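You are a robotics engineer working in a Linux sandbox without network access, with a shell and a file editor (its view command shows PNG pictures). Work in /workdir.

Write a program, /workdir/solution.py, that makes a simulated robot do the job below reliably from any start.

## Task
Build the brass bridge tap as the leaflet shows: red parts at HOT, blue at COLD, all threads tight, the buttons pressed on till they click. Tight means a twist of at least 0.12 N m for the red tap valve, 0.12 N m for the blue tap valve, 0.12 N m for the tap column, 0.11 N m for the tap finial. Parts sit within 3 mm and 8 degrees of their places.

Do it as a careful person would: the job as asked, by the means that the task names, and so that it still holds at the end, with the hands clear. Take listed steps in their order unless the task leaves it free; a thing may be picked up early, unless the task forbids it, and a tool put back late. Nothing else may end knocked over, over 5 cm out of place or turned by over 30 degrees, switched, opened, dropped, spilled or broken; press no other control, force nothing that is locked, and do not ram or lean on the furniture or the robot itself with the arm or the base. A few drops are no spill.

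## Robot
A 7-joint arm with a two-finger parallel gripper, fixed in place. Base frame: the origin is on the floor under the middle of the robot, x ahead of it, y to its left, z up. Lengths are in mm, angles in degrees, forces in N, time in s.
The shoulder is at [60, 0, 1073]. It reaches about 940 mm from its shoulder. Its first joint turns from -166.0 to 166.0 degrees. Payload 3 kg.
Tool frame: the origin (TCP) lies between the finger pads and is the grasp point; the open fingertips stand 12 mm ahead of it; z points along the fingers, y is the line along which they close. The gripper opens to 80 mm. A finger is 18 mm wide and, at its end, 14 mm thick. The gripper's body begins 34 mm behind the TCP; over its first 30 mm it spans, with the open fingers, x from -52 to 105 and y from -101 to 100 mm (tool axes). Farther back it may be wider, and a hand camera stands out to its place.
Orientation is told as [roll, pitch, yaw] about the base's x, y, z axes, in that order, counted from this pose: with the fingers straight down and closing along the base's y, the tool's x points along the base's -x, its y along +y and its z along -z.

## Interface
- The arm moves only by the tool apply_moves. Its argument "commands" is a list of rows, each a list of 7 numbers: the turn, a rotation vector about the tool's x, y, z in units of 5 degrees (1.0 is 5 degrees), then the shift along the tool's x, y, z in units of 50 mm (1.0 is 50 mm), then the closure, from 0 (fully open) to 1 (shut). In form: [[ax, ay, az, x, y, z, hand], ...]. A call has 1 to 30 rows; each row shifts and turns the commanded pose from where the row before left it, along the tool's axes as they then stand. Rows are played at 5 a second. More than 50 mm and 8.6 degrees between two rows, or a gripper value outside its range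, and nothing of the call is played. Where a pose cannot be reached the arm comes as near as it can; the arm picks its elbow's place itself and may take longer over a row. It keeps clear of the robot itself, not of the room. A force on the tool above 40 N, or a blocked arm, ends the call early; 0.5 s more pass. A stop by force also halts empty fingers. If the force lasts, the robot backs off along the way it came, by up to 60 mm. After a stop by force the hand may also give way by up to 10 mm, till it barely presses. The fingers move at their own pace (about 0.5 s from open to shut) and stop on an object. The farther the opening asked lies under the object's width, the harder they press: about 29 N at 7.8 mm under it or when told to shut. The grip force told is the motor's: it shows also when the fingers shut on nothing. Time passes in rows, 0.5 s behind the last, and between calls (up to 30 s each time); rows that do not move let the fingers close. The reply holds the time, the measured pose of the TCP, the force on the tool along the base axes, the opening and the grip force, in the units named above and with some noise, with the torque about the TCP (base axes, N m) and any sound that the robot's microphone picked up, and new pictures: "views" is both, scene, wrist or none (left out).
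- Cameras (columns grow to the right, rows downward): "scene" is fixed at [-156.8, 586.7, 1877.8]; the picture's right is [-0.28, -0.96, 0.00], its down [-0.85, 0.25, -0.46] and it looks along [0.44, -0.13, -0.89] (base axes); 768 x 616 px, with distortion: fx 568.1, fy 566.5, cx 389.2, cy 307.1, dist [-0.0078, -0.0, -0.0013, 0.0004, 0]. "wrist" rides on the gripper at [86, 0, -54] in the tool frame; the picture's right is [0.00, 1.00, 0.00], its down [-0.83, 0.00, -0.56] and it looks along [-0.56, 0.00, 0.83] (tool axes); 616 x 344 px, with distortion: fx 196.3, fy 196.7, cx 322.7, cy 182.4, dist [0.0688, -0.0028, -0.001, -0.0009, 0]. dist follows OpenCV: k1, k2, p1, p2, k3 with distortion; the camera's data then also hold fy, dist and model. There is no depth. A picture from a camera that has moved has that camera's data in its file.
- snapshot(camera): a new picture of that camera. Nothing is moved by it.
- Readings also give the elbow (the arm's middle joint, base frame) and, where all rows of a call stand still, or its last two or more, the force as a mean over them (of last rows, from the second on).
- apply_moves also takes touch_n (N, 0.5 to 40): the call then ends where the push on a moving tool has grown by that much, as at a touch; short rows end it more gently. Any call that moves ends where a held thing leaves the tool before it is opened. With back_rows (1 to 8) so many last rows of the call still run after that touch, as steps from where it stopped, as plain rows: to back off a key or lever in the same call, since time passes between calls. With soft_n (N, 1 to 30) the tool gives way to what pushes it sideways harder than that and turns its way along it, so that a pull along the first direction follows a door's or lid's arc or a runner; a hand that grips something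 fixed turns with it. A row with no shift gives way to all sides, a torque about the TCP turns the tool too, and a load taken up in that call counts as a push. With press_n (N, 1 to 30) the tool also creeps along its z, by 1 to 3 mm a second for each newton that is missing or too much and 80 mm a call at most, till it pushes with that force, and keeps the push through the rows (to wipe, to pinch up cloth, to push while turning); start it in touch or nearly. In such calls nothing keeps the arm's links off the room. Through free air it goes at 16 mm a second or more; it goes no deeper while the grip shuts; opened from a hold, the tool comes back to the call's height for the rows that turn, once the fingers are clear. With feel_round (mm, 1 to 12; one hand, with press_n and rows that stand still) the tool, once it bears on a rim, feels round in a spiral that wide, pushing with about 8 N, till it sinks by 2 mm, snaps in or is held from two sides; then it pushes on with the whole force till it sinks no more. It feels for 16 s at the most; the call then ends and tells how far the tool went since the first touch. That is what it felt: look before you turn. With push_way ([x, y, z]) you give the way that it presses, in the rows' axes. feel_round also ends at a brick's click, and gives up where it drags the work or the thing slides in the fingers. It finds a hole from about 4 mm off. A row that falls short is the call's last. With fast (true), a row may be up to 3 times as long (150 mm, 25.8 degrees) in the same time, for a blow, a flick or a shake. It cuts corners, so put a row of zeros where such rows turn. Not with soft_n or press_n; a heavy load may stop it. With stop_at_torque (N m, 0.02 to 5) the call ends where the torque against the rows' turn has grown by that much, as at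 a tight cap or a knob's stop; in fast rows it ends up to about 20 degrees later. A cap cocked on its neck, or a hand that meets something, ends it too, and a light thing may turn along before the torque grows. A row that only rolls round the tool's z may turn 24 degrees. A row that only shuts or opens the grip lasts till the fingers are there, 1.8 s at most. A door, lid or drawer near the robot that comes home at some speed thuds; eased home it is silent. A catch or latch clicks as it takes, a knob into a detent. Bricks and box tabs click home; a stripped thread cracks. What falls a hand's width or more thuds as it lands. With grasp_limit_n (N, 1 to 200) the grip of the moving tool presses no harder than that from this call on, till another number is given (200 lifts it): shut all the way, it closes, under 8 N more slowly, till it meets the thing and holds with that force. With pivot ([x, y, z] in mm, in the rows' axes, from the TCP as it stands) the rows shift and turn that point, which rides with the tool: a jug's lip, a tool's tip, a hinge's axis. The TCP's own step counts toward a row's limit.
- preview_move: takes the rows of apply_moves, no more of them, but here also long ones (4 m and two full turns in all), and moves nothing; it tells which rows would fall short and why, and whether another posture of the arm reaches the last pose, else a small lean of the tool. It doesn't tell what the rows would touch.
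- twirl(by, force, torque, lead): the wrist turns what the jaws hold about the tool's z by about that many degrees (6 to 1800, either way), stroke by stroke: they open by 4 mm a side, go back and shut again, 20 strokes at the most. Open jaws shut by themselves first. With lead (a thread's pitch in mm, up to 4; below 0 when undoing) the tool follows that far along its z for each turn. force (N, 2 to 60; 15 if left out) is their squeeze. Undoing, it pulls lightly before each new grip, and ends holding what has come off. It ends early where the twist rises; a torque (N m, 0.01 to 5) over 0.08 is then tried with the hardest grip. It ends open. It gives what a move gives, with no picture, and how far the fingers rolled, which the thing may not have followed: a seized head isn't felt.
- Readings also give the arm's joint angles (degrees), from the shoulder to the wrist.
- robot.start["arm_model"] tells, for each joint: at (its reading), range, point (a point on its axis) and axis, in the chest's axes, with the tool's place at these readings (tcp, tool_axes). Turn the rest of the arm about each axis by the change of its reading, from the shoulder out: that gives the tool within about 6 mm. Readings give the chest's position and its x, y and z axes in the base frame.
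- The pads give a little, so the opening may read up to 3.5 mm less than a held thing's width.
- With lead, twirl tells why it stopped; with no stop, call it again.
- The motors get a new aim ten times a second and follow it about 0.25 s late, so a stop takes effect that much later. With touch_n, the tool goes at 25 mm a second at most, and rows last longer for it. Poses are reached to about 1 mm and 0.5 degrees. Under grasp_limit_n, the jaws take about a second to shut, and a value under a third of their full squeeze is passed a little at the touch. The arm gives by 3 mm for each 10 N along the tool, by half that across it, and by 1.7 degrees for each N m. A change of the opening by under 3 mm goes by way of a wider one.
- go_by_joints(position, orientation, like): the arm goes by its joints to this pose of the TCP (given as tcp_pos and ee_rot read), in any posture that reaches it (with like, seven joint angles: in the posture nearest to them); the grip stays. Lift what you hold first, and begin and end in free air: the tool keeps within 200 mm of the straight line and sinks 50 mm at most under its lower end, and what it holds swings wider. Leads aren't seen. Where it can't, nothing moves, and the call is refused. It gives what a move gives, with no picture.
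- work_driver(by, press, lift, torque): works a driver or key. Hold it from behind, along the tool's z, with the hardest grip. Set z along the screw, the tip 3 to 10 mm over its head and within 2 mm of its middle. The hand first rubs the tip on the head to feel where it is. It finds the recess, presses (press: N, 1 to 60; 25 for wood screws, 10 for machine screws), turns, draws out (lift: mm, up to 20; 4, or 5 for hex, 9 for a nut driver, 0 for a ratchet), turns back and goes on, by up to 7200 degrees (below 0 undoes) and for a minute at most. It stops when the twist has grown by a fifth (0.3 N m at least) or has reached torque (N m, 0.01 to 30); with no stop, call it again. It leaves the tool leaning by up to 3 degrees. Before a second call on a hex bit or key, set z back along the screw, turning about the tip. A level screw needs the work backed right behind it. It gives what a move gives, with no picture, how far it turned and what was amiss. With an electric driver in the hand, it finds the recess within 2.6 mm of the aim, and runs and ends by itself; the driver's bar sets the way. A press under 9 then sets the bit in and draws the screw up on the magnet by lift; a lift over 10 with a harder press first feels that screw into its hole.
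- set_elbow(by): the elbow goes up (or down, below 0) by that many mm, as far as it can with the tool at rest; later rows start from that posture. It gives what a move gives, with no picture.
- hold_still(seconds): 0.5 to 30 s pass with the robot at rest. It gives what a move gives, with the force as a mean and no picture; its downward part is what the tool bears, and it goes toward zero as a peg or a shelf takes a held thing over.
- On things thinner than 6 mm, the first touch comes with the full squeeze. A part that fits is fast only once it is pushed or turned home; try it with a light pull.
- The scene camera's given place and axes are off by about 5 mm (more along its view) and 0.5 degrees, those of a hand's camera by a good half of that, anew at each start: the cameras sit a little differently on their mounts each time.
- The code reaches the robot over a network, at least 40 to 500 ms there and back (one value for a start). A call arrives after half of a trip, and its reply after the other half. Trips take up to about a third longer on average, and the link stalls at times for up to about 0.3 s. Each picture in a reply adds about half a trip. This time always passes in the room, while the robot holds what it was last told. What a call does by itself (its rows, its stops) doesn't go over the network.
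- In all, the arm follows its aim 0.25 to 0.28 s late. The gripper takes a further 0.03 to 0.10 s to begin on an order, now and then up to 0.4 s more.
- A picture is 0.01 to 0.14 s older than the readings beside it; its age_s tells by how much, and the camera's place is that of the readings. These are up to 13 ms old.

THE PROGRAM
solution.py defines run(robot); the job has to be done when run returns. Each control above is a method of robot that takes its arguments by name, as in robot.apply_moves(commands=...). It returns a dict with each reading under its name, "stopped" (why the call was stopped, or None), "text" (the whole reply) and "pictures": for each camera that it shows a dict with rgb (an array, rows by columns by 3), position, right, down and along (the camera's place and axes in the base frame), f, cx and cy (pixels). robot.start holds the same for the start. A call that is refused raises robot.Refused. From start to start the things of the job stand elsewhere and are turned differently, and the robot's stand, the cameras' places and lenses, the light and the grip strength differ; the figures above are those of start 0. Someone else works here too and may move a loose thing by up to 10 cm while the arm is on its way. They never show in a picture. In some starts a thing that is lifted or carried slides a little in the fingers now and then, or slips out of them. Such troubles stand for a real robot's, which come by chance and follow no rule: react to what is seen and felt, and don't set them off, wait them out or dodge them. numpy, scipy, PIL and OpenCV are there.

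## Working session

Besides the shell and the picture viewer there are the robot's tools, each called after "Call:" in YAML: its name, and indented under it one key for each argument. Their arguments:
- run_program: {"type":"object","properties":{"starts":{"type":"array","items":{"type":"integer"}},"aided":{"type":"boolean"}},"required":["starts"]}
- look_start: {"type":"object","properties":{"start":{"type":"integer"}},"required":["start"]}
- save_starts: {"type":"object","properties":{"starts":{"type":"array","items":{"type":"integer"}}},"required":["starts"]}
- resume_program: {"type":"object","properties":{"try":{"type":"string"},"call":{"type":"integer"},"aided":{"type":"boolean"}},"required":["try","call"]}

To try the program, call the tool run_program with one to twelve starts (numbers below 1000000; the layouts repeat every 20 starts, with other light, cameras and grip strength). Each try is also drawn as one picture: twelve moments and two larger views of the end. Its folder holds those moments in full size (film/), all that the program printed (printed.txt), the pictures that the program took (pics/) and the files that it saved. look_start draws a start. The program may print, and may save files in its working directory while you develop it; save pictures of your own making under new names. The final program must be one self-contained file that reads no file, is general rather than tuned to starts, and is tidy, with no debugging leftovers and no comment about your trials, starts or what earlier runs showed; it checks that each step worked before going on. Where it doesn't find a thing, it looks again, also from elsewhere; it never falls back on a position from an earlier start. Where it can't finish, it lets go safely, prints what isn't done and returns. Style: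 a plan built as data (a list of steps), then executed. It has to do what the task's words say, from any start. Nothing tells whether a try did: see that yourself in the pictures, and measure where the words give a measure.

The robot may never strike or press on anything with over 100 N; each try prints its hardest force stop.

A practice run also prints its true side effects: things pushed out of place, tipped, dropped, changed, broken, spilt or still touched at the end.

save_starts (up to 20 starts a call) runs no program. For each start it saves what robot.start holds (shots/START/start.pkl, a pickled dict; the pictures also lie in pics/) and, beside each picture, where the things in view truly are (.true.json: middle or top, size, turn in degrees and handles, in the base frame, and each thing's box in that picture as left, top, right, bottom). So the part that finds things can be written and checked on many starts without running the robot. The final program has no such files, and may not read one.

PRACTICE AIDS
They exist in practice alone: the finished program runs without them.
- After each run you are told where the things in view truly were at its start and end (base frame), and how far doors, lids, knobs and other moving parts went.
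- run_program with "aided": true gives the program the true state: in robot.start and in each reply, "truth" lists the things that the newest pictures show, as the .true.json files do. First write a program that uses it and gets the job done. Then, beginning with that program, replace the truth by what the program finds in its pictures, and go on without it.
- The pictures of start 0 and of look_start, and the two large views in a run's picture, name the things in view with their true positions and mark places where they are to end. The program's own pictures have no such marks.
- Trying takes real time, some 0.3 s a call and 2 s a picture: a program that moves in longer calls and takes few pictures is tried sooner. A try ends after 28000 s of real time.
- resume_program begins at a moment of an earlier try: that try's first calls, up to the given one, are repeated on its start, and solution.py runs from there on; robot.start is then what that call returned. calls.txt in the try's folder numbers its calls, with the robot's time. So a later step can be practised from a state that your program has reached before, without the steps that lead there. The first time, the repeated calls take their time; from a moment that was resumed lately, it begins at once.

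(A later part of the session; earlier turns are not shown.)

```bash
cd /workdir; cat src/f_world*; cat dev/data.py; cat tmp/k5.py; cat tmp/states.py; cat dev/hooks.py; cat dev/ed.py; cat dev/tr.sh
```

```text
# ---------------------------------------------------------------- what is on the table

class World:
    """The tap as far as it is built, the scenery round it, and the parts that lie loose."""

    def __init__(self, body):
        self.body = body
        self.tap = [body]
        self.scenery = []
        self.loose = []
        self.bare_spots = np.empty((0, 3))
        self.usual_match = 0.0

    @property
    def floor(self):
        return self.body.pose.p[2]

    @property
    def things(self):
        return self.tap + self.scenery + self.loose

    def one(self, kind):
        return next(thing for thing in self.things if thing.kind is kind)

    def move_tap(self, pose):
        before = self.body.pose.inverse()
        for thing in self.tap[1:]:
            thing.pose = pose @ (before @ thing.pose)
        self.body.pose = pose

    def support(self, points, inset=0.0):
        """Heights of the level surfaces under points, not counting a rim of this width."""
        sizes = {BODY: BASE_SIZE, BOARD: BOARD_SIZE, BLOCK: BLOCK_SIZE}
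        heights = np.zeros(np.shape(points)[:-1])
        for thing in [self.body, *self.scenery]:
            if thing.kind in sizes:
                length, width, height = sizes[thing.kind]
                x, y, _ = thing.pose.to_local(points).T
                heights = np.maximum(heights, height * (outside(x, y, length, width) < -inset))
        return self.floor + heights

    def standing_spout(self, pose):
        """A spout's pose with its hub set on what is under it, and the ways in which it can then move."""
        pose = Pose((*pose.p[:2], self.support(pose.p) + 1.8), rot_z(pose.yaw) @ turn(vec(0, 1, 0), pose.tilt))
        hinge = pose.R[:, 1]
        nodding = np.r_[np.radians(np.cross(hinge, pose.R @ SPOUT.shape.centre)), hinge]
        return pose, np.column_stack([SLIDE_AND_SPIN, nodding])

    def can_rest(self, thing):
        """Whether a part can stay as it is: on something, in nothing, and with its middle borne."""
        points = thing.surface[::2]
        if (points[:, 2] - self.support(points, 2.5)).min() < -2.5:
            return False
        touching = points[:, 2] < self.support(points, -1.5) + 1.8
        for other in self.things:
            if other.kind not in (BOARD, BLOCK) and other.near(thing.centre, thing.shape.radius):
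                touching |= cKDTree(other.surface).query(points, distance_upper_bound=3)[0] < 3
        ways = circle(12).T
        return touching.any() and ((points[touching] - thing.centre)[:, :2] @ ways).max(0).min() > -1.5

    def missing(self):
        """The kinds of which some part is neither fitted nor known to lie somewhere."""
        return [kind for kind in PARTS if sum(thing.kind is kind for thing in self.things) < kind.count]

    def explain(self, views, things):
        for view in views:
            view.forget()
            for thing in things:
                view.explain(thing, 7 if thing.kind is LEAFLET else 2.5)

    def find_scenery(self, views, robot_place):
        self.explain(views, self.tap)
        pose = spot_leaflet(views, Grid(self.body.pose.p, 520, 4.0), self.floor, robot_place)[1]
        self.scenery = [Thing(LEAFLET, pose)]
        fit_edges(self.scenery, views, SLIDE_AND_SPIN, (6, 4, 3, 2), self.tap)
        self.explain(views, self.tap + self.scenery)
        for kind, size in ((BOARD, BOARD_SIZE), (BLOCK, BLOCK_SIZE)):
            board = Thing(kind, spot_board(views, Grid(self.body.pose.p, 650, 3.0), self.floor, size)[1])
            fit_edges([board], views, SLIDE_AND_SPIN, (4, 3, 2), self.things)
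            self.scenery.append(board)

    def find_peg(self, views):
        """The peg is at one of two corners of its board: under the spout, or else where it shows."""
        pegs = [Thing(PEG, self.one(BOARD).pose @ Pose(PEG_PLACE * (side, side, 1))) for side in (-1, 1)]

        def likelihood(peg):
            covered = any(part.kind is SPOUT and np.linalg.norm(part.pose.p - peg.pose.p) < 15 for part in self.loose)
            return 1.0 if covered else fit_edges([peg], Witnesses(views, peg.centre).views, SLIDE, (2, 1.5, 1.5))
        self.scenery.append(max(pegs, key=likelihood))

    def find_bare_spots(self, views):
        """Places that show plain wood, well within the spread of the things and off the block's holes."""
        grid = Grid(self.body.pose.p, 650, 5.0)
        layers, _ = grid.mosaic(views, self.floor, lambda view: view.evidence[[WOOD]] / 100)
        rows, columns = np.nonzero(ndimage.minimum_filter(layers[0], 3)[::3, ::3] > 0.2)
        spots = np.insert(grid.place(3 * rows, 3 * columns), 2, self.floor, axis=1)
        certain = [thing for thing in self.things if thing.kind not in (SEAT, SEAL)]
        sides = ConvexHull(np.vstack([thing.pose.to_world(thing.shape.hull)[:, :2] for thing in certain])).equations
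        x, y, _ = self.one(BLOCK).pose.to_local(spots).T
        off_holes = (np.abs(x) < 12) | (outside(x, y, *BLOCK_SIZE[:2]) > 0)
        spots = spots[off_holes & ((spots[:, :2] @ sides[:, :2].T + sides[:, 2]).max(1) < -30)]
        self.bare_spots = np.column_stack([spots[:, :2], self.support(spots)])

    def find_parts(self, views, place, reach):
        """Replaces what is believed of the loose parts round a place by what the views show."""
        def in_review(point):
            return np.linalg.norm((point - place)[:2]) < reach and sum(view.shows(point) for view in views) > 1
        doubted = [thing for thing in self.loose if in_review(thing.centre)]
        self.loose = [thing for thing in self.loose if thing not in doubted]
        self.explain(views, self.things)
        candidates = [(thing, Witnesses(views, thing.centre)) for thing in doubted]
        wanted = [kind for kind in PARTS if sum(thing.kind is kind for thing in self.tap) < kind.count]
        for strength, colour, witnesses in spot_colours(views, place, reach + 80, self.floor):
            if strength > (0.38 if colour == BRASS else 0.2):
                candidates += [(Thing(kind, witnesses.climb(kind.shape, pose, self.floor)[1]), witnesses)
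                               for kind in wanted if colour in kind.colours
                               for score, pose in guesses(kind, witnesses, self.floor, 2) if score > 0]
        self.accept(candidates, views)

    def accept(self, candidates, views):
        """Takes up the best (thing, witnesses) candidates in turn; kinds that vie for a place go by their edges."""
        def merit(thing, witnesses):
            return witnesses.weight(thing) * (1.0 if thing.kind in missing else 0.8)
        while candidates:
            missing = self.missing()
            merits = np.array([merit(*candidate) for candidate in candidates])
            if merits.max() < 12:
                break
            place = candidates[merits.argmax()][0].centre
            rivals = {candidates[i][0].kind: candidates[i] for i in np.argsort(merits)
                      if merits[i] > 0.65 * merits.max() and np.linalg.norm(candidates[i][0].centre - place) < 20}
            candidates = [candidate for candidate in candidates if candidate not in rivals.values()]
            clear = []
            for thing, witnesses in rivals.values():
                if witnesses.agreement(thing) > (0.2 if thing.kind in missing else 0.5):
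                    thing.clarity = self.settle(thing, views)
                    if thing.clarity > (0.115 if thing.kind in missing else 0.15):
                        clear.append((thing, witnesses))
            if clear:
                self.loose.append(max(clear, key=lambda rival: merit(*rival) * np.sqrt(rival[0].clarity))[0])
                for view in views:
                    view.explain(self.loose[-1], 2.5)

    def oddities(self, views, place, reach):
        """Places on the known table where some colour stands out that no known thing accounts for."""
        self.explain(views, self.things)
        table, places = cKDTree(self.bare_spots), []
        for _, _, witnesses in sorted(spot_colours(views, place, reach, self.floor), key=lambda seed: -seed[0]):
            if table.query(witnesses.place)[0] < 100 and not any(within(25, witnesses.place, places)):
                places.append(witnesses.place)
        return places

    def settle(self, thing, views):
        """Chooses among the ways in which a part may stand or lie there; tells how clearly it shows."""
        kind, floor = thing.kind, self.floor
        witnesses = Witnesses(views, thing.pose.at(kind.anchor))
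        options = [(witnesses.climb(kind.shape, pose, floor, spread=0.8)[1], FREE)
                   for pose in [thing.pose] + [pose for _, pose in guesses(kind, witnesses, floor, 3)]]
        options.append((thing.pose, FREE))
        if kind is SPOUT:
            lying = [Thing(kind, pose).rested(spout_flank(pose), self.support(pose.p)) for pose, _ in options
                     if abs(pose.tilt - 96) < 30]
            options += [self.standing_spout(pose) for pose, _ in options if pose.tilt < 30]
            options += [(spout.pose, SLIDE_AND_SPIN) for spout in lying]
        else:
            freedoms = SLIDE_AND_SPIN if kind.period else SLIDE
            supports = set(self.support(thing.centre + 5 * vec((1, 1, 0), (1, -1, 0), (-1, 1, 0), (-1, -1, 0))))
            for support, flip in itertools.product(supports, (0,) if kind.flips or kind.topples else (0, 180)):
                R = rot_z(thing.pose.yaw) @ turn(vec(1, 0, 0), flip)
                standing = Pose((*thing.centre[:2], support + kind.shape.high[2] * (flip > 0)), R)
                options.append((witnesses.climb(kind.shape, standing, floor, freedoms=freedoms)[1], freedoms))
        near = [other for other in self.things if other.near(thing.centre, 150)]
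        choices, merits = witnesses.rate(kind, options, near)
        for i, (choice, (_, freedoms)) in enumerate(zip(choices, options)):
            if kind.flips and choice.pose.tilt > 90:
                choice.pose = choice.pose.turned(turn(choice.pose.R[:, 0], 180), choice.centre)
            if freedoms is not FREE:
                merits[i] += 0.25 if kind in BUTTONS else 0.12
            elif kind is not SPOUT and not self.can_rest(choice):
                merits[i] -= 0.4 if choice.pose.tilt < 65 else 0.15
        thing.pose = choices[merits.argmax()].pose
        return witnesses.clarity(thing, near)

    def tap_agreement(self, views):
        """How well the bridge's brass shows where it is believed to be, and its area in view."""
        pose = self.body.pose
        net, whole = Witnesses(views, self.body.centre, spread=80).areas(BRIDGE, [pose.p], [pose.R])
        return net[0] / max(whole[0], 1), whole[0]

    def track_tap(self, views, others=()):
        """Fits the tap anew from where it was believed to be; tells whether it is there."""
        before = self.body.pose
        witnesses = Witnesses(views, self.body.centre, spread=80)
        for climb in (False, True):
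            body = Thing(BODY, witnesses.climb(BRIDGE, before, -np.inf, 1.5, 9, SLIDE_AND_SPIN)[1] if climb else before)
            self.move_tap(body.pose)
            match = fit_edges([body], views, SLIDE_AND_SPIN, (4, 3, 3, 2, 2, 1.5, 1.5), [*self.tap[1:], *others])
            self.move_tap(body.pose)
            if match > 0.45 * self.usual_match and self.tap_agreement(views)[0] > 0.42:
                return True
        self.move_tap(before)
        return False
import sys; sys.path.insert(0,'/workdir/dev')
from load import *
from logrobot import read_pics
np.set_printoptions(suppress=True,linewidth=200)
NAMES={'bridge tap body':BODY,'valve seat':SEAT,'valve cover':COVER,'cross handle':HANDLE,'spout seal':SEAL,'swan spout':SPOUT,'red tap valve':RED_VALVE,'blue tap valve':BLUE_VALVE,
 'red tap button':RED_BUTTON,'blue tap button':BLUE_BUTTON,'tap column':COLUMN,'tap finial':FINIAL,'parts block':BLOCK,'parts board':BOARD,'leaflet':LEAFLET}
def tool_of(rd): return Pose(rd['tcp_pos'],Rotation.from_euler('xyz',rd['ee_rot'],degrees=True).as_matrix()@DOWNWARD)
def view_of(p,cam): return View(p['pictures']['wrist'],cam,tool_of(p['reading']),p['reading']['gripper_width'])
def survey_views(n,cam): return [view_of(p,cam) for p in read_pics(f'/workdir/runs/011_start{n}')[:13]]
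def grid(ims,n):
    ims=list(ims); ims+=[np.zeros_like(ims[0])]*(-len(ims)%n)
    return np.vstack([np.hstack(ims[k:k+n]) for k in range(0,len(ims),n)])
def paint(view):
    col=np.array([(0,200,255),(0,0,0),(255,255,255),(90,90,90),(0,0,255),(255,80,0),(120,0,120),(0,90,0)],'f4')
    return np.clip(np.tensordot(np.maximum(view.evidence,0)/100,col,(0,0)),0,255).astype('u1')
def outline(view,things,im=None,col=(0,255,0)):
    im=view.rgb[:,:,::-1].copy() if im is None else im
    z=im.shape[1]/view.rgb.shape[1]
    for t in things:
        X=t.shape.contours(t.pose.to_local(view.eye),600)[0]
        for q in view.project(t.pose.to_world(X)):
            if abs(q).max()<2000: cv2.circle(im,tuple(((q+0.5)*z-0.5).round().astype(int)),0,col,-1)
    return im
def crop(view,things,centre,w=90,size=250,draw=True):
    d=unit(centre-view.eye); ex=unit(np.cross(d,UP+1e-3)); ey=np.cross(d,ex); D=np.linalg.norm(centre-view.eye)
    a,b=np.meshgrid(*[(np.arange(size)-size/2)*w/size]*2)
    im=cv2.remap(view.rgb,view.project(centre+a[...,None]*ex+b[...,None]*ey).astype('f4'),None,cv2.INTER_CUBIC)[:,:,::-1].copy()
    for t in things if draw else []:
        X=t.pose.to_world(t.shape.contours(t.pose.to_local(view.eye),500)[0])-view.eye
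        for q in np.stack([X@ex,X@ey],1)/(X@d)[:,None]*D*size/w+size/2: cv2.circle(im,tuple(q.round().astype(int)),0,(0,255,0),-1)
    return im
KN={k.name:k for k in PARTS+[BODY,LEAFLET,BOARD,BLOCK,PEG]}
def ortho(R): return Rotation.from_matrix(R).as_matrix()
def things_of(ts): return [Thing(KN[a],Pose(b,ortho(c))) for a,b,c in ts]
def world_at(p):
    s=p['tag']['state']; W=World(things_of(s['tap'])[0]); W.tap=[W.body]+things_of(s['tap'])[1:]; W.scenery=things_of(s['scenery']); W.loose=things_of(s['loose']); W.usual_match=s['usual']
    return W
def cam_at(p): s=p['tag']['state']; return Camera(Pose(*s['mount']),s['wood'])
def held_at(p): h=things_of(p['tag']['state']['held']); return h[0] if h else None
def wrist_pics(run): return [p for p in read_pics(run if run.startswith('/') else '/workdir/runs/'+run) if 'wrist' in p['pictures'] and p['tag']]
def label(im,s): cv2.putText(im,str(s),(2,12),0,0.4,(0,255,255),1); return im
def vs_truth(t,truth):
    c=[u for u in truth if NAMES.get(u['name']) is t.kind]
    if not c: return 999,0,None
    u=min(c,key=lambda u:np.linalg.norm(t.centre-u['centre'])); tt=min(u['tilt'],180-u['tilt']) if t.kind.flips else u['tilt']
    return np.linalg.norm((t.centre-u['centre']-vec(.7,0,.3))*(1,1,0.5)),t.pose.tilt-tt,u
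import sys; sys.path.insert(0,'/workdir/dev')
from data import *
cal=pickle.load(open('tmp/cal2.pkl','rb'))
def world_of(n):
    if n==49:
        p=[p for p in wrist_pics('013_start49') if p['tag']['step']==0][0]; W=world_at(p); W.bare_spots=pickle.load(open('runs/013_start49/bare.pkl','rb'))
        return W,Kinematics(pickle.load(open('runs/013_start49/start.pkl','rb')))
    T=things_of(pickle.load(open(f'tmp/world{n}.pkl','rb')))
    W=World(T[0]); W.scenery=[t for t in T[1:] if t.kind not in PARTS]; W.loose=[t for t in T if t.kind in PARTS]
    s=pickle.load(open(f'runs/011_start{n}/start.pkl','rb')); k=Kinematics(s)
    cam=Camera(Pose(*cal[n]['mount'])); vs=survey_views(n,cam); cam.wood=wood_colour(vs)
    for t in W.loose:
        if t.kind in(RED_BUTTON,BLUE_BUTTON,SEAL,SEAT) and 0<t.pose.tilt<43 and not(n in(27,28) and t.kind is SEAL): t.pose=Pose((*t.centre[:2],W.support(t.centre)))
    W.explain(vs,W.things); W.find_bare_spots(vs); return W,k
class FakeArm:
    heard=set()
class FakeHand:
    def __init__(s,W,k): s.world=W; s.planner=Planner(k,W); s.arm=FakeArm(); s.arm.pose=Pose(W.body.pose.at(250),k.facing(W.body.pose.p,45)); s.held=None; s.k=k
    def inspect(s,t,near=None): return t
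    def search(s,k): return [t for t in s.world.loose if t.kind is k]
    def pick(s,t,g):
        s.world.loose.remove(t); s.held=Thing(t.kind,g.tool.inverse()); s.w=g.width; s.arm.pose=t.pose@g.tool; s.last=f'{t.kind.name} r={s.k.distance(t.centre):.0f} tilt {t.pose.tilt:.0f} cost {g.cost:.0f} lean {angle_between(s.arm.pose.axis,-UP):.0f} at {g.tool.p.round()}'
    def slide(s,t,g): print('     slide',t.kind.name,g.slide.round()); t.pose=t.pose.moved(g.slide)
    def put_down(s,res,sh=()):
        t0=time.time(); p=s.planner.putting_pose(s.held,s.w,s.arm.pose,res,sh)
        if not p: print('     NO PUT',s.last); s.held=None; raise Impasse('x')
        t=Thing(s.held.kind,p@s.held.pose); tilt=angle_between(t.pose.R@t.kind.rest[2],UP); tilt=min(tilt,180-tilt) if t.kind.flips else tilt
        print('     shift',s.last,f'-> lean {angle_between(p.axis,-UP):.0f} tilt {tilt:.0f} r={s.k.distance(t.centre):.0f} moved {np.linalg.norm(p.p-s.arm.pose.p):.0f} cpu {time.time()-t0:.1f}')
        if t.kind is SPOUT and tilt>45: t=t.rested(spout_flank(t.pose),s.world.support(t.pose.p))
        if tilt<t.kind.steady and t.kind is not SPOUT: t.pose=Pose((*t.centre[:2],s.world.support(t.centre)),rot_z(t.pose.yaw))
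        s.world.loose.append(t); s.held=None; s.arm.pose=p
def dry(W,k,steps=PLAN):
    H=FakeHand(W,k); B=Builder(H,PLAN)
    for s in PLAN[:PLAN.index(steps[0])]: B.placed[s]=None
    for step in steps:
        for a in range(3):
            try:
                t0=time.time(); B.make_room(step); B.fetch(step); spin=B.choose_spin(step); H.held=None; B.note(step,step.pose(W.body,step.home))
                if time.time()-t0>8 or (step.yaw is not None and wrap(spin,step.kind.period)): print('   ',step,'spin',spin,'cpu',round(time.time()-t0))
                break
            except Setback as e: print('   ',step,'SETBACK',e)
            except Impasse as e: print('   ',step,'IMPASSE',e); break
if __name__=='__main__':
  for n in map(int,sys.argv[1:]):
    print(n); dry(*world_of(n))
# keeps the light part of every run's pictures: states, readings, truth
import sys,os,glob,pickle; sys.path.insert(0,'/workdir/dev')
from logrobot import read_pics
os.makedirs('tmp/states',exist_ok=True)
for f in sorted(glob.glob('runs/0[12]*_start*/pics.pkl')):
    run=f.split('/')[1]
    if run<'013' or os.path.exists(f'tmp/states/{run}.pkl'): continue
    out=[dict(n=p['n'],tag=p['tag'],truth=p['truth'],reading=p['reading']) for p in read_pics('runs/'+run) if p['tag'] and 'wrist' in p['pictures']]
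    pickle.dump(out,open(f'tmp/states/{run}.pkl','wb'))


# ================= practice hooks
import sys, time, pickle, json, traceback
sys.path.insert(0, '/workdir/dev')
from logrobot import Logged
_plain_run = run
NAMES = {'bridge tap body': BODY, 'valve seat': SEAT, 'valve cover': COVER, 'cross handle': HANDLE, 'spout seal': SEAL, 'swan spout': SPOUT,
         'red tap valve': RED_VALVE, 'blue tap valve': BLUE_VALVE, 'red tap button': RED_BUTTON, 'blue tap button': BLUE_BUTTON,
         'tap column': COLUMN, 'tap finial': FINIAL}
_S = {}
def _fmt(x): return np.array2string(np.round(np.asarray(x, float), 1), separator=',', suppress_small=True).replace(' ', '')
def _vs_truth(t):
    c = [u for u in (_S['r'].seen or []) if NAMES.get(u['name']) is t.kind]
    s = f"{t.kind.name} c={_fmt(t.centre)} tilt={t.pose.tilt:.0f} m={t.clarity:.2f}"
    if c:
        u = min(c, key=lambda u: np.linalg.norm(t.centre - u['centre'])); s += f" err={_fmt(t.centre - u['centre'])} truetilt={u['tilt']}"
    return s
def _state():
    h = _S.get('hand')
    if not h: return None
    w = h.world; d = lambda ts: [(t.kind.name, t.pose.p, t.pose.R) for t in ts]
    return dict(n=_S['r'].n, tap=d(w.tap), scenery=d(w.scenery), loose=d(w.loose), held=d([h.held] if h.held else []), usual=w.usual_match,
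                mount=(h.arm.camera.mount.p, h.arm.camera.mount.R), wood=h.arm.camera.wood, width=h.arm.width, held_width=h.held_width)
def _hook(owner, name, after=None, before=None):
    old = owner[name] if isinstance(owner, dict) else getattr(owner, name)
    def new(*a, **k):
        if before: _S['r'].say(f'> {name}', before(*a, **k))
        t0 = time.process_time(); out = old(*a, **k)
        if after: _S['r'].say(f'< {name}', after(out, *a, **k), f'cpu={time.process_time() - t0:.1f}')
        return out
    owner.__setitem__(name, new) if isinstance(owner, dict) else setattr(owner, name, new)
def _held(h): return f"held p={_fmt(h.held.pose.p)} tilt={_fmt(Rotation.from_matrix(swing(-UP, h.held.pose.axis)).as_rotvec(degrees=True))}"
_old_init = Hand.__init__
def _init(s, *a): _old_init(s, *a); _S['hand'] = s
Hand.__init__ = _init
_old_look = Arm.look
def _look(s):
    f = sys._getframe(1); names = []
    while f and len(names) < 4:
        if f.f_code.co_name not in ('new', 'look_from', 'look_round', '<listcomp>'): names.append(f.f_code.co_name)
        f = f.f_back
    _S['r'].tag = dict(by=names, step=_S.get('step'), state=_state()); return _old_look(s)
Arm.look = _look
def _begin(s, step):
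    _S['step'] = PLAN.index(step); return f"======== {_S['step']} {step} t={s.arm.reply['time']} cpu={time.process_time():.0f}"
_hook(Builder, 'carry_out', before=_begin)
_hook(globals(), 'locate_tap', lambda o, w, v: _vs_truth(w.body))
_hook(globals(), 'feel_height', lambda o, h: h.world.floor)
_hook(globals(), 'calibrate', lambda o, w, c, *a: f"{o:.2f} {_vs_truth(w.body)} mount={_fmt(c.mount.p)}")
def _surveyed(h, arm):
    pickle.dump(h.world.bare_spots, open('bare.pkl', 'wb'))
    return f"missing={[k.name for k in h.world.missing()]} spots={len(h.world.bare_spots)}"
_hook(globals(), 'survey', _surveyed)
_hook(Hand, 'inspect', lambda o, *a, **k: o and _vs_truth(o))
_old_review = Hand.review
def _review(s, views, place, reach):
    pickle.dump(dict(n=_S['r'].n, count=len(views), place=place, reach=reach, state=_state()), open('reviews.pkl', 'ab')); _old_review(s, views, place, reach)
Hand.review = _review
_hook(Hand, 'sweep', before=lambda s, *a: '')
_hook(Hand, 'look_about', lambda o, s, p: [k.name for k in s.world.missing()], lambda s, p: _fmt(p))
_hook(World, 'oddities', lambda o, *a: _fmt(o))
_hook(Hand, 'find_tap', before=lambda s: '')
_hook(Hand, 'unwind', lambda o, s: s.arm.reply['joint angles'], lambda s: s.arm.reply['joint angles'])
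_hook(Hand, 'pick', lambda o, s, t, g: f"{_held(s)} w={s.held_width}", lambda s, t, g: f"{t.kind.name} cost={g.cost:.1f} open={g.opening} lean={angle_between((t.pose @ g.tool).axis, -UP):.0f}")
_hook(Hand, 'slide', lambda o, s, t, g: _vs_truth(t), lambda s, t, g: _fmt(g.slide))
_hook(Hand, 'measure_held', lambda o, s, *a, **k: _held(s))
_hook(Hand, 'put_down', lambda o, s, *a: _vs_truth(s.world.loose[-1]), lambda s, *a: '')
_hook(World, 'track_tap', lambda o, s, *a, **k: f"{o} p={_fmt(s.body.pose.p)} yaw={s.body.pose.yaw:.2f}")
_hook(Builder, 'shift', before=lambda s, t, *a, **k: t.kind.name)
_plain_foot = Builder.foot_height
def _gauged(o, s, step, views):
    if o is None: return f'{step} None views={len(views)}'
    a, b = s.spins(step, o)
    return f'{step} dz={o.p[2] - s.world.floor - step.home:.1f} yaw={a - b:.1f} tilt={o.tilt:.0f} views={len(views)}'
_hook(Builder, 'gauge', _gauged)
_hook(Builder, 'retake', before=lambda s, t: str(t))
_hook(Builder, 'lower', lambda o, s, *a, **k: f"{o} foot={_plain_foot(s):.1f}")
_print = print
def print(*a): _S['r'].say('PRINT', *a); _print(*a)
def run(robot):
    _S['r'] = r = Logged(robot)
    pickle.dump(robot.start, open('start.pkl', 'wb'))
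    try:
        _plain_run(r)
    except Exception:
        r.say(traceback.format_exc()); _print(traceback.format_exc()[-600:])
    import resource
    r.say('end cpu', time.process_time(), 'MB', resource.getrusage(resource.RUSAGE_SELF).ru_maxrss // 1024)
def sub(name,old,new,count=1):
    p=f'/workdir/src/{name}.py'; s=open(p).read()
    assert s.count(old)>=1,(name,old[:70]); assert count!=1 or s.count(old)==1,('many',name,old[:70])
    open(p,'w').write(s.replace(old,new))
def swap(name,start,end,new):
    """replaces from the line containing start up to (not including) end"""
    p=f'/workdir/src/{name}.py'; s=open(p).read(); assert s.count(start)==1,(s.count(start),start)
    i=s.index(start); j=s.index(end,i+len(start)) if end else len(s)
    open(p,'w').write(s[:i]+new+s[j:])
#!/bin/bash
# trace summary: tr.sh run [from-step] [to-step] [width]
awk -v a="${2:--1}" -v b="${3:-99}" 'BEGIN{s=-1} /========/{s=$5} s>=a && s<=b' $1/trace.txt | grep -E "^#|twirl|stopped|heard|reach|press" | sed 's/the force on the tool changed by as much as was asked.*got/TOUCH/; s/apply_ comma/n/; s/; the commanded pose is now the measured one//; s/ cpu=0\.[0-9]$//; s/ r=\[[^]]*\]//; s/mean force: \[[^]]*\]//' | cut -c1-${4:-220}
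```

```bash
cd /workdir; cat src/d_vision* src/e_fit*; cat tmp/a1.py | head -50; ls runs | tail -30; ls tmp/states | wc -l
```

```text
# ---------------------------------------------------------------- pictures

def finger_pieces(opening):
    """Convex point sets that enclose the two fingers, in the tool's frame."""
    gap = opening / 2
    tip = [(x, gap + y, z) for x in (-10, 10) for y in (-0.5, 15) for z in (-9, 13)]
    link = [(x, gap + y, z) for x in (-12, 12)
            for y, z in ((2, -8), (17, -8), (2, -22), (29, -30), (2, -48), (29, -48))]
    return [np.array(piece) * (1, side, 1) for piece in (tip, link) for side in (-1, 1)]


@dataclass
class Camera:
    """The correction of a camera's given place, and the table wood's colour as it sees it."""
    mount: Pose = field(default_factory=Pose)
    wood: np.ndarray = None


class View:
    """A picture with its camera, and per pixel the evidence for and against each material."""

    def __init__(self, picture, camera, tool=None, opening=None):
        self.rgb = np.ascontiguousarray(picture["rgb"])
        self.size = vec(self.rgb.shape[1], self.rgb.shape[0])
        self.matrix = np.array([[picture["f"], 0, picture["cx"]],
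                                [0, picture.get("fy", picture["f"]), picture["cy"]], [0, 0, 1]])
        self.distortion = np.array(picture.get("dist", np.zeros(5)), float)
        axes = np.column_stack([picture["right"], picture["down"], picture["along"]])
        self.given = Pose(picture["position"], Rotation.from_matrix(axes).as_matrix())
        self.camera, self.tool, self.opening = camera, tool, opening

    @property
    def pose(self):
        return self.given @ self.camera.mount

    @property
    def eye(self):
        return self.given.to_world(self.camera.mount.p)

    def project(self, points):
        """Pixels in the picture as taken; points behind the camera land outside it."""
        local = self.pose.to_local(points)
        x, y = np.moveaxis(np.clip(local[..., :2] / np.maximum(local[..., 2:], 1e-3), -2.2, 2.2), -1, 0)
        k1, k2, p1, p2, k3 = self.distortion
        r2 = x * x + y * y
        gain = 1 + r2 * (k1 + r2 * (k2 + r2 * k3))
        bent = np.stack([x * gain + 2 * p1 * x * y + p2 * (r2 + 2 * x * x),
                         y * gain + 2 * p2 * x * y + p1 * (r2 + 2 * y * y)], axis=-1)
        return np.where(local[..., 2:] > 1, bent * np.diag(self.matrix)[:2] + self.matrix[:2, 2], -1e3)

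    def project_flat(self, points):
        """Pixels in the undistorted maps."""
        lens = (self.pose.R @ self.matrix.T).astype(np.float32)
        rays = (points - self.eye.astype(np.float32)) @ lens
        return rays[..., :2] / np.maximum(rays[..., 2:], np.float32(1))

    def cells(self, points):
        """Flat indices into the maps; all that is out of view lands on their empty border."""
        pixels = self.project_flat(points) + np.float32(0.5)
        height, width = self.rgb.shape[:2]
        return (np.clip(pixels[..., 1], 0, height - 1).astype(np.int32) * width
                + np.clip(pixels[..., 0], 0, width - 1).astype(np.int32))

    def undistort(self, image):
        return cv2.undistort(image, self.matrix, self.distortion)

    def colours(self):
        """Per pixel the logarithms of brightness, of red to green and of green to blue."""
        logs = np.log(cv2.GaussianBlur(self.undistort(self.rgb.astype(np.float32)), (0, 0), 0.6) + 4)
        return np.dstack([logs.mean(2), logs[..., 0] - logs[..., 1], logs[..., 1] - logs[..., 2]])

    def silhouette(self, pieces, pose, margin=0.0):
        """Mask of convex pieces at a pose, widened by a margin in mm."""
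        mask = np.zeros(self.rgb.shape[:2], np.uint8)
        seen_from = self.pose.inverse() @ pose
        for piece in pieces:
            local = seen_from.to_world(piece)
            local = local[local[:, 2] > 8]
            if len(local):
                pixels = np.clip(local @ self.matrix[:2].T / local[:, 2:], -4000, 4000)
                outline = cv2.convexHull(np.round(pixels).astype(np.int32))
                cv2.fillConvexPoly(mask, outline, 1)
                rim = round(margin * self.matrix[0, 0] / local[:, 2].mean())
                if rim:
                    cv2.polylines(mask, [outline], True, 1, 2 * rim)
        return mask > 0

    @cached_property
    def open(self):
        """Where the maps show the room rather than the fingers or nothing."""
        shown = self.undistort(np.full(self.rgb.shape[:2], 255, np.uint8)) == 255
        shown[[0, -1]] = shown[:, [0, -1]] = False
        if self.tool is not None:
            shown &= ~self.silhouette(finger_pieces(self.opening), self.tool)
        return shown

    @cached_property
    def evidence(self):
        """One map a material, from -100 to 100, judged against the wood round each pixel."""
        colours = self.colours()
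        offset = colours - (wood_colour([self]) if self.camera.wood is None else self.camera.wood)
        offset = offset.astype(np.float32)
        coarse = offset[::4, ::4]
        woody = self.open[::4, ::4] * (np.abs(coarse) < (0.75, 0.07, 0.1)).all(2).astype(np.float32)
        local = (cv2.GaussianBlur(coarse * woody[..., None], (0, 0), 9)
                 / (cv2.GaussianBlur(woody, (0, 0), 9)[..., None] + 0.03))
        light, red, yellow = cv2.split(offset - cv2.resize(local, offset.shape[1::-1]))
        redness = ramp(red - 0.5 * np.maximum(yellow, 0), 0.27, 0.08)
        blueness = ramp(-yellow, 0.43, 0.08)
        grey = np.minimum.reduce([ramp(-yellow, 0.11, 0.06), ramp(-red, 0.04, 0.05), -blueness])
        golden = ramp(yellow + 0.1 * np.clip(light, -0.8, 0.4), 0.075, 0.055)
        gleam = np.minimum(ramp(light, 0.2, 0.1), 0)
        maps = np.empty((8, *light.shape), np.float32)
        maps[BRASS] = np.minimum(np.maximum(golden, np.minimum(gleam, ramp(yellow, -0.2, 0.05))), -redness)
        glare = (self.undistort(self.rgb)[..., :2] > (245, 228)).all(2)
        maps[BRASS][glare] = np.maximum(maps[BRASS][glare], 0.5)
        maps[WHITE] = np.minimum(grey, ramp(light, -0.5, 0.2))
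        maps[BLACK] = np.minimum(np.maximum(grey, ramp(-light, 1.1, 0.3) * (red < 0.05)), ramp(-light, 0.3, 0.2))
        too_dark = np.minimum(ramp(-light, 0.7, 0.15), 0)
        maps[RED], maps[BLUE] = np.maximum(redness, too_dark), np.maximum(blueness, too_dark)
        maps[WALNUT] = np.minimum.reduce([ramp(-light, 0.38, 0.15), ramp(red - 0.4 * yellow, 0.085, 0.04),
                                          -golden])
        maps[SHADED_BRASS] = np.maximum(maps[BRASS], maps[WALNUT])
        maps[WOOD] = np.minimum.reduce([ramp(light, -0.7, 0.2), -grey, -golden, -maps[WALNUT], -redness,
                                        -blueness])
        return (maps * np.where(maps > 0, 100, 60) * self.open).astype(np.int8)

    def explain(self, thing, margin=2.0):
        """Wipes a known thing from the evidence, so that it counts neither for nor against others."""
        covered = self.silhouette(thing.shape.pieces, thing.pose, margin)
        self.evidence[:, covered] = 0
        self.open[covered] = False

    def forget(self):
        """Undoes every explain."""
        self.__dict__.pop("evidence", None)
        self.__dict__.pop("open", None)

    def shows(self, points):
        return self.open.ravel()[self.cells(points)]


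def wood_colour(views):
    """The commonest colour among the bright, yellowish pixels."""
    pixels = np.vstack([view.colours()[::3, ::3][view.open[::3, ::3]] for view in views])
    pixels = pixels[pixels[:, 2] > np.percentile(pixels[:, 2], 55)]
    return np.median(pixels[pixels[:, 0] > np.percentile(pixels[:, 0], 35)], axis=0)


class Grid:
    """A square of level cells round a point; rows run along y and columns along x."""

    def __init__(self, middle, reach, cell):
        self.cell = cell
        self.count = int(2 * reach / cell) + 1
        self.origin = np.asarray(middle[:2], float) - reach

    def place(self, row, column):
        return self.origin + np.stack([column, row], axis=-1) * self.cell

    def index(self, points):
        cells = np.clip((points[..., :2] - self.origin) / self.cell + 0.5, 0, self.count - 1).astype(np.int32)
        return cells[..., 1], cells[..., 0]

    def mosaic(self, views, z, maps, fewest=1.0):
        """The views' mean of some maps over the level z, and how many views show each cell."""
        total, seen = 0, 0
        for view in views:
            frame = np.column_stack([vec(self.cell, 0, 0), vec(0, self.cell, 0), vec(*self.origin, z) - view.eye])
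            homography = view.matrix @ view.pose.R.T @ frame
            layers = [cv2.warpPerspective(layer.astype(np.float32), homography, (self.count, self.count),
                                          flags=cv2.INTER_LINEAR | cv2.WARP_INVERSE_MAP)
                      for layer in (view.open, *maps(view))]
            steps = np.arange(self.count, dtype=np.float32)
            ahead = homography[2, 0] * steps + homography[2, 1] * steps[:, None] + homography[2, 2] > 1
            shown = ahead & (layers[0] > 0.99)
            total, seen = total + np.array(layers[1:]) * shown, seen + shown.astype(np.float32)
        return total / np.maximum(seen, fewest), seen
# ---------------------------------------------------------------- fitting shapes to pictures

SLIDE = np.eye(6)[:, :2]
SLIDE_AND_SPIN = np.eye(6)[:, [0, 1, 5]]
RISE = np.eye(6)[:, [2]]
RISE_AND_SPIN = np.eye(6)[:, [2, 5]]
UPRIGHT = np.eye(6)[:, [0, 1, 2, 5]]
FREE = np.eye(6)


@dataclass
class Edges:
    """Contour points of a thing in a view, and how many pixels off the picture's edges lie."""
    points: np.ndarray
    normals: np.ndarray
    scale: np.ndarray
    offset: np.ndarray
    strength: np.ndarray
    share_in_view: float

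    @property
    def matching(self):
        return self.strength * np.exp(-self.offset ** 2)


def contrast_of(slope):
    """The strength of a change of colour, in which hue counts for more than brightness."""
    grey = slope.mean(-1, keepdims=True)
    return np.sqrt(grey[..., 0] ** 2 + 6 * ((slope - grey) ** 2).sum(-1))


def edge_shares(thing, view, poses):
    """For many poses near a thing's own, the share of its contours that would lie on edges."""
    points, normals, _, _ = thing.shape.contours(thing.pose.to_local(view.eye), 600)
    seen = view.shows(thing.pose.to_world(points))
    points, normals = points[seen], normals[seen]
    across = unit(view.project_flat(thing.pose.to_world(points + normals))
                  - view.project_flat(thing.pose.to_world(points)))
    picture = np.sqrt(cv2.GaussianBlur(view.undistort(view.rgb.astype(np.float32)), (0, 0), 1.0))
    cells = view.cells(np.array([pose.to_world(points) for pose in poses], np.float32))
    slope = sum(cv2.Sobel(picture, cv2.CV_32F, *order).reshape(-1, 3)[cells] / 8 * across[:, [axis]]
                for axis, order in enumerate(((1, 0), (0, 1))))
    return np.minimum(contrast_of(slope) / 0.35, 1).sum(1) / max(len(points), 1)


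def measure_edges(thing, view, reach, others=()):
    shape, pose = thing.shape, thing.pose
    points, normals, materials, outline = shape.contours(pose.to_local(view.eye),
                                                         int(np.clip(shape.radius * 9, 200, 700)))
    points, normals = pose.to_world(points), normals @ pose.R.T
    pixels = view.project(points)
    keep = view.shows(points) & np.all((pixels > reach + 3) & (pixels < view.size - reach - 4), axis=1)
    for other in others:
        if other is not thing:
            keep[keep] = ~other.hides(points[keep] + normals[keep] * 0.5, view.eye)
    if not keep.any():
        return None
    points, normals, pixels = points[keep], normals[keep], pixels[keep]
    outward = view.project(points + normals) - pixels
    across, scale = unit(outward)[:, None], np.linalg.norm(outward, axis=1)
    steps = np.arange(-reach - 1, reach + 1.01, 0.5)
    line = pixels[:, None] + steps[:, None] * across
    profile = sum(np.sqrt(cv2.remap(view.rgb, (line + side * across[..., ::-1] * (1, -1)).astype(np.float32),
                                    None, cv2.INTER_LINEAR), dtype=np.float32) for side in (-1, 0, 1)) / 3
    contrast = contrast_of(profile[:, 2:] - profile[:, :-2])
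    steps = steps[1:-1]
    inner, outer = (view.evidence.ravel()[
        view.cells(points[:, None] + normals[:, None] * ((steps + side) / scale[:, None])[..., None])
        + materials[keep, None] * view.open.size].astype(float) for side in (-2, 2))
    fitting = np.exp(outline[keep, None] * (inner - outer) / 160)
    best = np.clip((contrast * fitting * np.exp(-0.5 * (steps / reach) ** 2)).argmax(1), 1, len(steps) - 2)
    before, peak, after = (contrast[np.arange(len(best)), best + k] for k in (-1, 0, 1))
    offset = steps[best] + 0.5 * np.clip(0.5 * (before - after) / np.minimum(before - 2 * peak + after, -1e-6), -1, 1)
    strength = np.clip(peak / 0.8, 0, 1) ** 2 * (peak >= before) * (peak >= after)
    return Edges(points, normals, scale, offset, strength, keep.mean())


def fit_edges(things, views, freedoms, reaches=(3, 2, 2, 1.5, 1.5), others=(), camera=None):
    """Moves the things as one, in the ways given, till their contours lie on the pictures' edges.

    With a camera, its mount is corrected along with them. Tells the share of contours that match.
    """
    count = freedoms.shape[1]
    match = 0.0
    for reach in reaches:
        centre = things[0].centre
        rows, offsets, strengths = [], [], []
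        for thing, view in itertools.product(things, views):
            edges = measure_edges(thing, view, reach, [*things, *others])
            if edges is None:
                continue
            levers = np.radians(np.cross(edges.points - centre, edges.normals))
            row = np.hstack([edges.normals, levers]) @ freedoms
            if camera is not None:
                levers = np.radians(np.cross(edges.points - view.eye, edges.normals))
                row = np.hstack([row, -edges.normals @ view.pose.R, -levers @ view.pose.R])
            rows.append(row * edges.scale[:, None])
            offsets.append(edges.offset)
            strengths.append(edges.strength)
        if not rows:
            return 0.0
        rows, offsets, strengths = np.vstack(rows), np.concatenate(offsets), np.concatenate(strengths)
        match = np.mean(strengths * np.exp(-offsets ** 2))
        weighted = rows.T * strengths / (1 + (3 * offsets / reach) ** 2)
        step = np.linalg.solve(weighted @ rows + 0.05 * np.eye(rows.shape[1]), weighted @ offsets)
        motion = freedoms @ step[:count]
        for thing in things:
            thing.pose = thing.pose.turned(turns(motion[3:]), centre).moved(motion[:3])
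        if camera is not None:
            camera.mount = camera.mount @ Pose(step[-6:-3], turns(step[-3:]))
    return match


class Witnesses:
    """The views that show a place best, for scoring what may stand there."""

    def __init__(self, views, place, most=5, spread=9.0):
        ring = place + spread * vec((0, 0, 0), (1, 0, 0), (-1, 0, 0), (0, 1, 0), (0, -1, 0))
        weights = np.array([view.shows(ring).mean() / np.linalg.norm(view.eye - place) for view in views])
        order = [i for i in np.argsort(-weights)[:most] if weights[i] > 0]
        self.views = [views[i] for i in order]
        self.weights = weights[order] / max(weights[order].sum(), 1e-9)
        self.place = place

    def areas(self, shape, positions, rotations):
        """For each pose, the area in mm2 that agrees less that which does not, and all in view."""
        points, materials, shown = shape.patches
        rotations = np.asarray(rotations, np.float32)
        placed = points @ rotations.transpose(0, 2, 1) + np.asarray(positions, np.float32)[:, None]
        net, whole = np.zeros(len(placed)), np.zeros(len(placed))
        for view, weight in zip(self.views, self.weights):
            area = shown[np.argmax((view.eye - self.place) @ rotations @ SIGHT_LINES.T, axis=1)]
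            cells = view.cells(placed)
            net += weight / 100 * dot(area, view.evidence.ravel()[cells + materials * view.open.size])
            whole += weight * dot(area, view.open.ravel()[cells])
        return net, whole

    def area(self, thing):
        return self.areas(thing.shape, [thing.pose.p], [thing.pose.R])[0][0]

    def weight(self, thing):
        """A thing's area, discounted by the share of it that does not agree."""
        net, whole = self.areas(thing.shape, [thing.pose.p], [thing.pose.R])
        return max(net[0], 0) ** 2 / max(whole[0], 40.0)

    def agreement(self, thing, others=()):
        """From -1 to 1, how well a thing has the colours that it should where others do not hide it."""
        points, materials, shown = thing.shape.patches
        points = thing.pose.to_world(points)
        net, whole = 0.0, 0.0
        for view, weight in zip(self.views, self.weights):
            area = weight * shown[np.argmax((view.eye - self.place) @ thing.pose.R @ SIGHT_LINES.T)]
            for other in others:
                area[other.hides(points + 1.5 * unit(view.eye - points), view.eye)] = 0
            cells = view.cells(points)
            net += area @ view.evidence.ravel()[cells + materials * view.open.size] / 100
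            whole += area @ view.open.ravel()[cells]
        return net / max(whole, 40.0)

    def clarity(self, thing, others):
        """The share of a thing's contours that show as edges, mainly in the second best view."""
        edges = [measure_edges(thing, view, 1.5, others) for view in self.views]
        shares = sorted([0, 0] + [found.matching.mean() * found.share_in_view for found in edges if found])
        return (shares[-1] + 2 * shares[-2]) / 3

    def on_wood(self):
        """The share of a ring round the place that shows wood or brass, as the table does."""
        ring = self.place + np.insert(circle(24) * 25, 2, 0, axis=1)
        return sum(weight * np.mean(view.evidence[[WOOD, WALNUT, BRASS]].reshape(3, -1)[:, view.cells(ring)].max(0) > 0)
                   for view, weight in zip(self.views, self.weights))

    def climb(self, shape, pose, floor, spread=1.0, rounds=7, freedoms=FREE):
        """Improves a pose by trying ever closer ones round it; gives its score and the pose."""
        sizes = np.where(freedoms[3:].any(0), min(14, 260 / shape.radius), 3.5) * spread
        noise = np.random.default_rng(0).standard_normal((rounds, 24, len(sizes))) * sizes @ freedoms.T
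        centre, R = pose.to_world(shape.centre), pose.R
        for number, draws in enumerate(noise):
            steps = np.vstack([np.zeros(6), draws, -draws]) * 0.78 ** number
            rotations = turns(steps[:, 3:]) @ R
            positions = centre + steps[:, :3] - rotations @ shape.centre
            sunk = floor - positions[:, 2] - (rotations[:, 2] @ shape.patches[0].T).min(1)
            scores = self.areas(shape, positions, rotations)[0] - 15 * np.maximum(sunk - 1, 0)
            step = steps[np.argsort(-scores)[:6]].mean(0)
            centre, R = centre + step[:3], turns(step[3:]) @ R
        pose = Pose(centre - R @ shape.centre, R)
        return self.areas(shape, [pose.p], [R])[0][0], pose

    def rate(self, kind, options, others=(), by_colour=True):
        """Fits each (pose, freedoms) to the edges; gives the things and their merits."""
        things = [Thing(kind, pose) for pose, _ in options]
        matches = np.array([fit_edges([thing], self.views, freedoms, (2.5, 2, 1.5, 1.5), others)
                            for thing, (_, freedoms) in zip(things, options)])
        areas = np.array([self.area(thing) for thing in things])
        return things, by_colour * areas / max(areas.max(), 100) + 1.5 * matches


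def attitudes(kind):
    """Rotations that cover the ways in which a part can stand, lean or lie."""
    if kind is SPOUT:
        tips = [turn(vec(0, 1, 0), 7)] + [turn(vec(1, 0, 0), roll) for roll in (-100, -75, 75, 100)]
        return np.array([rot_z(yaw) @ tip for tip in tips for yaw in range(0, 360, 8)])
    if kind.shape.radius > 30 and not kind.flips:
        tilts, step = (0, 88, 102), 10
    else:
        tilts, step = ((0, 30, 55, 90) if kind.flips else (0, 35, 70, 100, 130, 180)), 30
    spins = range(0, 90, 18) if kind is HANDLE else (0,)
    return np.array([turn(level(way), tilt) @ rot_z(spin) for tilt in tilts for spin in spins
                     for way in (range(0, 360, step) if tilt % 180 else (0,))])


def guesses(kind, witnesses, floor, count):
    """The best few clearly different poses of a part at the witnesses' place, with their scores."""
    rotations = attitudes(kind)
    positions = witnesses.place - rotations[:, :, 2] * kind.anchor
    clearance = positions[:, 2] + (rotations[:, 2] @ kind.shape.patches[0].T).min(1) - floor
    options = [positions + UP * (support - clearance)[:, None] for support in (0, 12, 22)]
    positions, rotations = np.vstack(options), np.tile(rotations, (3, 1, 1))
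    scores = witnesses.areas(kind.shape, positions, rotations)[0]
    chosen = []
    for i in np.argsort(-scores):
        pose = Pose(positions[i], rotations[i])
        differ = (pose.angle_to if kind is SPOUT else lambda other: angle_between(pose.axis, other.axis))
        if all(differ(other) > 50 for _, other in chosen):
            chosen.append((scores[i], pose))
            if len(chosen) == count:
                break
    return chosen


def find_on_post(kind, poses, views, others, spin_matters):
    """Fits a part from the first and the likeliest of some poses on a post; gives a score and its pose."""
    witnesses = Witnesses(views, poses[0].at(kind.anchor), spread=15)
    if not witnesses.views:
        return 0.0, None
    scores = witnesses.areas(kind.shape, [pose.p for pose in poses], [pose.R for pose in poses])[0]
    freedoms = RISE_AND_SPIN if spin_matters else RISE
    options = [(poses[i], freedoms) for i in [0, *np.argsort(-scores)[:7]]]
    options.append((witnesses.climb(kind.shape, options[1][0], -np.inf)[1], FREE))
    things, merits = witnesses.rate(kind, options, others)
    merits[0] += 0.05
    merits[-1] -= 0.25 if len(views) > 1 and things[-1].pose.tilt > 8 else np.inf
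    merits[[thing.pose.p[2] < poses[0].p[2] - 4 for thing in things]] = -np.inf
    if np.isinf(merits.max()):
        return 0.0, None
    best = things[merits.argmax()]
    match = fit_edges([best], views, freedoms, (1.5,), others)
    return match + witnesses.agreement(best, others), best.pose


def shows_in_bore(place, views, body):
    """Whether something that is not brass lies at a place down in one of the body's bores."""
    disc = place + np.insert(np.vstack([circle(16) * radius for radius in (2.5, 5.5, 7.5)]), 2, 0, axis=1)
    brass = []
    for view in views:
        seen = view.shows(disc) & ~body.hides(disc, view.eye)
        brass.extend(view.evidence[BRASS].ravel()[view.cells(disc[seen])])
    return len(brass) > 8 and np.mean(brass) < 25


def match_pattern(grid, layers, patterns, reach, yaws):
    """Best level placement of a pattern: one function of its own x and y for each layer."""
    steps = np.arange(-round(reach / grid.cell), round(reach / grid.cell) + 1) * grid.cell
    east, north = np.meshgrid(steps, steps)
    best = (-np.inf, None, None)
    for yaw in yaws:
        c, s = level(yaw)[:2]
        kernels = [pattern(c * east + s * north, c * north - s * east).astype(np.float32) for pattern in patterns]
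        scores = sum(cv2.filter2D(layer, -1, kernel, borderType=cv2.BORDER_CONSTANT)
                     for layer, kernel in zip(layers, kernels)) / sum(np.abs(k).sum() for k in kernels)
        cell = np.unravel_index(scores.argmax(), scores.shape)
        if scores[cell] > best[0]:
            best = (scores[cell], grid.place(*cell), yaw)
    return best


def outside(x, y, length, width):
    """How far points lie outside a rectangle; negative inside."""
    return np.maximum(np.abs(x) - length / 2, np.abs(y) - width / 2)


def spot_body(views, grid, floor):
    """A dark plate ringed by pale wood; the score and the pose, save for a half turn."""
    layers, _ = grid.mosaic(views, floor + BASE_SIZE[2], lambda view: view.evidence[[WALNUT]] / 100)
    plate = lambda x, y: (outside(x, y, *BASE_SIZE[:2]) < 0) - 1.0 * (np.abs(outside(x, y, *BASE_SIZE[:2]) - 22) < 14)
    walnut = np.where(layers[0] == 0, 0.15, (layers[0] + 0.6) / 1.6).astype(np.float32)
    score, place, yaw = match_pattern(grid, [walnut], [plate], 190, range(0, 180, 5))
    return score, Pose((*place, floor), rot_z(yaw))


def face_labels(pose, views):
    """The body's pose or its half turn, whichever has the red and the blue label in their places."""
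    patch = np.array(list(itertools.product(range(-24, 25, 4), range(-8, 9, 4), [0])))

    def labels(candidate):
        return sum(np.maximum(view.evidence[colour].ravel()[view.cells(candidate.to_world(patch + place))], 0).sum()
                   for colour, place in LABEL_PLACES.items() for view in views)
    return max(pose, pose @ Pose(R=rot_z(180)), key=labels)


def spot_leaflet(views, grid, floor, robot_place):
    """Its lower edge is a strip of paper with wood in front of it and beside it."""
    layers, _ = grid.mosaic(views, floor + 3, lambda view: view.evidence[[WHITE, WOOD]] / 100)
    paper = lambda x, y: 1.5 * (outside(x, y - 15, LEAFLET_WIDTH, 30) < 0)
    wood = lambda x, y: (1.0 * (outside(x, y + 12, LEAFLET_WIDTH, 24) < 0)
                         + 4.0 * (outside(np.abs(x) - LEAFLET_WIDTH / 2 - 22, y, 40, 16) < 0) - paper(x, y))
    away = round(heading(vec(*grid.place(grid.count / 2, grid.count / 2), 0) - robot_place)) - 90
    score, place, yaw = match_pattern(grid, layers, [paper, wood], 260, range(away - 60, away + 61, 3))
    return score, Pose((*place, floor), rot_z(yaw))


def spot_board(views, grid, floor, size):
    """A board's top is lighter than the shadow along its foot."""
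    def rims(view):
        light = view.colours()[..., 0]
        return [np.clip(light - cv2.GaussianBlur(light, (0, 0), 4), -0.1, 0.05) * 10]
    layers, _ = grid.mosaic(views, floor + size[2] - 2, rims)
    band = lambda x, y: (1.0 * (np.abs(outside(x, y, *size[:2]) + 5) < 3)
                         - (np.abs(outside(x, y, *size[:2]) - 2) < 3))
    score, place, yaw = match_pattern(grid, layers, [band], np.hypot(*size[:2]) / 2 + 8, np.arange(0, 180, 2.5))
    return score, Pose((*place, floor), rot_z(yaw))


def spot_colours(views, place, reach, floor):
    """(strength, colour, witnesses) for each small patch on the table on whose colour the views agree."""
    colours, heights = [BRASS, WHITE, BLACK, RED, BLUE], (6, 14, 24, 34, 46)
    grid = Grid(place, reach + 10, 3.0)
    volume = np.array([grid.mosaic(views, floor + height, lambda view: np.maximum(view.evidence[colours], 0) / 100,
                                   fewest=2.0)[0] for height in heights])
    fine, coarse = (ndimage.gaussian_filter(volume, (0, 0, mm / grid.cell, mm / grid.cell)) for mm in (4, 24))
    volume = fine - coarse * np.where(np.equal(colours, BRASS), 0, 2.0)[:, None, None]
    seeds = []
    for colour, layers in zip(colours, volume.swapaxes(0, 1)):
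        best = layers.max(0)
        peaks = (best == ndimage.maximum_filter(best, int(22 / grid.cell))) & (best > 0.17)
        for row, column in np.argwhere(peaks):
            witnesses = Witnesses(views, vec(*grid.place(row, column), floor + heights[layers[:, row, column].argmax()]))
            if np.linalg.norm((witnesses.place - place)[:2]) < reach and witnesses.on_wood() > 0.5:
                seeds.append((best[row, column], colour, witnesses))
    return seeds
import sys; sys.path.insert(0,'/workdir/dev')
from data import *
rows=[]
for f in sorted(glob.glob('tmp/states/021*.pkl')):
    run=f.split('/')[-1][:-4]; k=Kinematics(pickle.load(open(f'runs/{run}/start.pkl','rb'))); S=pickle.load(open(f,'rb'))
    J=np.array([s['reading']['joint angles'] for s in S]); T=[tool_of(s['reading']) for s in S]
    p,R,pts,ax=k.forward(J); sp,J0,_=k.solve(T); _,_,p0,a0=k.forward(J0)
    for i in range(len(S)):
        if sp[i]>0: rows.append((abs(J[i,2]),np.linalg.norm(pts[i,5]-p0[i,5]),np.linalg.norm(pts[i,5]+82*ax[i,5]-p0[i,5]-82*a0[i,5]),(pts[i,5]+82*ax[i,5]-p0[i,5]-82*a0[i,5])[2],(pts[i,3]-p0[i,3])[2],k.distance(T[i].p),T[i].p[2]-904))
r=np.array(rows); print(len(r))
for lo,hi in((0,10),(10,20),(20,30),(30,45),(45,200)):
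    m=(r[:,0]>=lo)&(r[:,0]<hi); print(lo,hi,m.sum(),*[np.percentile(r[m,c],[5,50,95]).round() for c in(1,2,3,4)])
015_start50
015_start69
016_start41
016_start44
016_start46
016_start51
016_start52
016_start55
016_start65
016_start70
017_start41
018_start41
019_start51
019_start55
019_start65
020_start51
020_start55
020_start65
021_start32
021_start34
021_start36
021_start37
021_start39
021_start43
021_start53
021_start61
021_start67
021_start75
021_start89
021_start90
41
```

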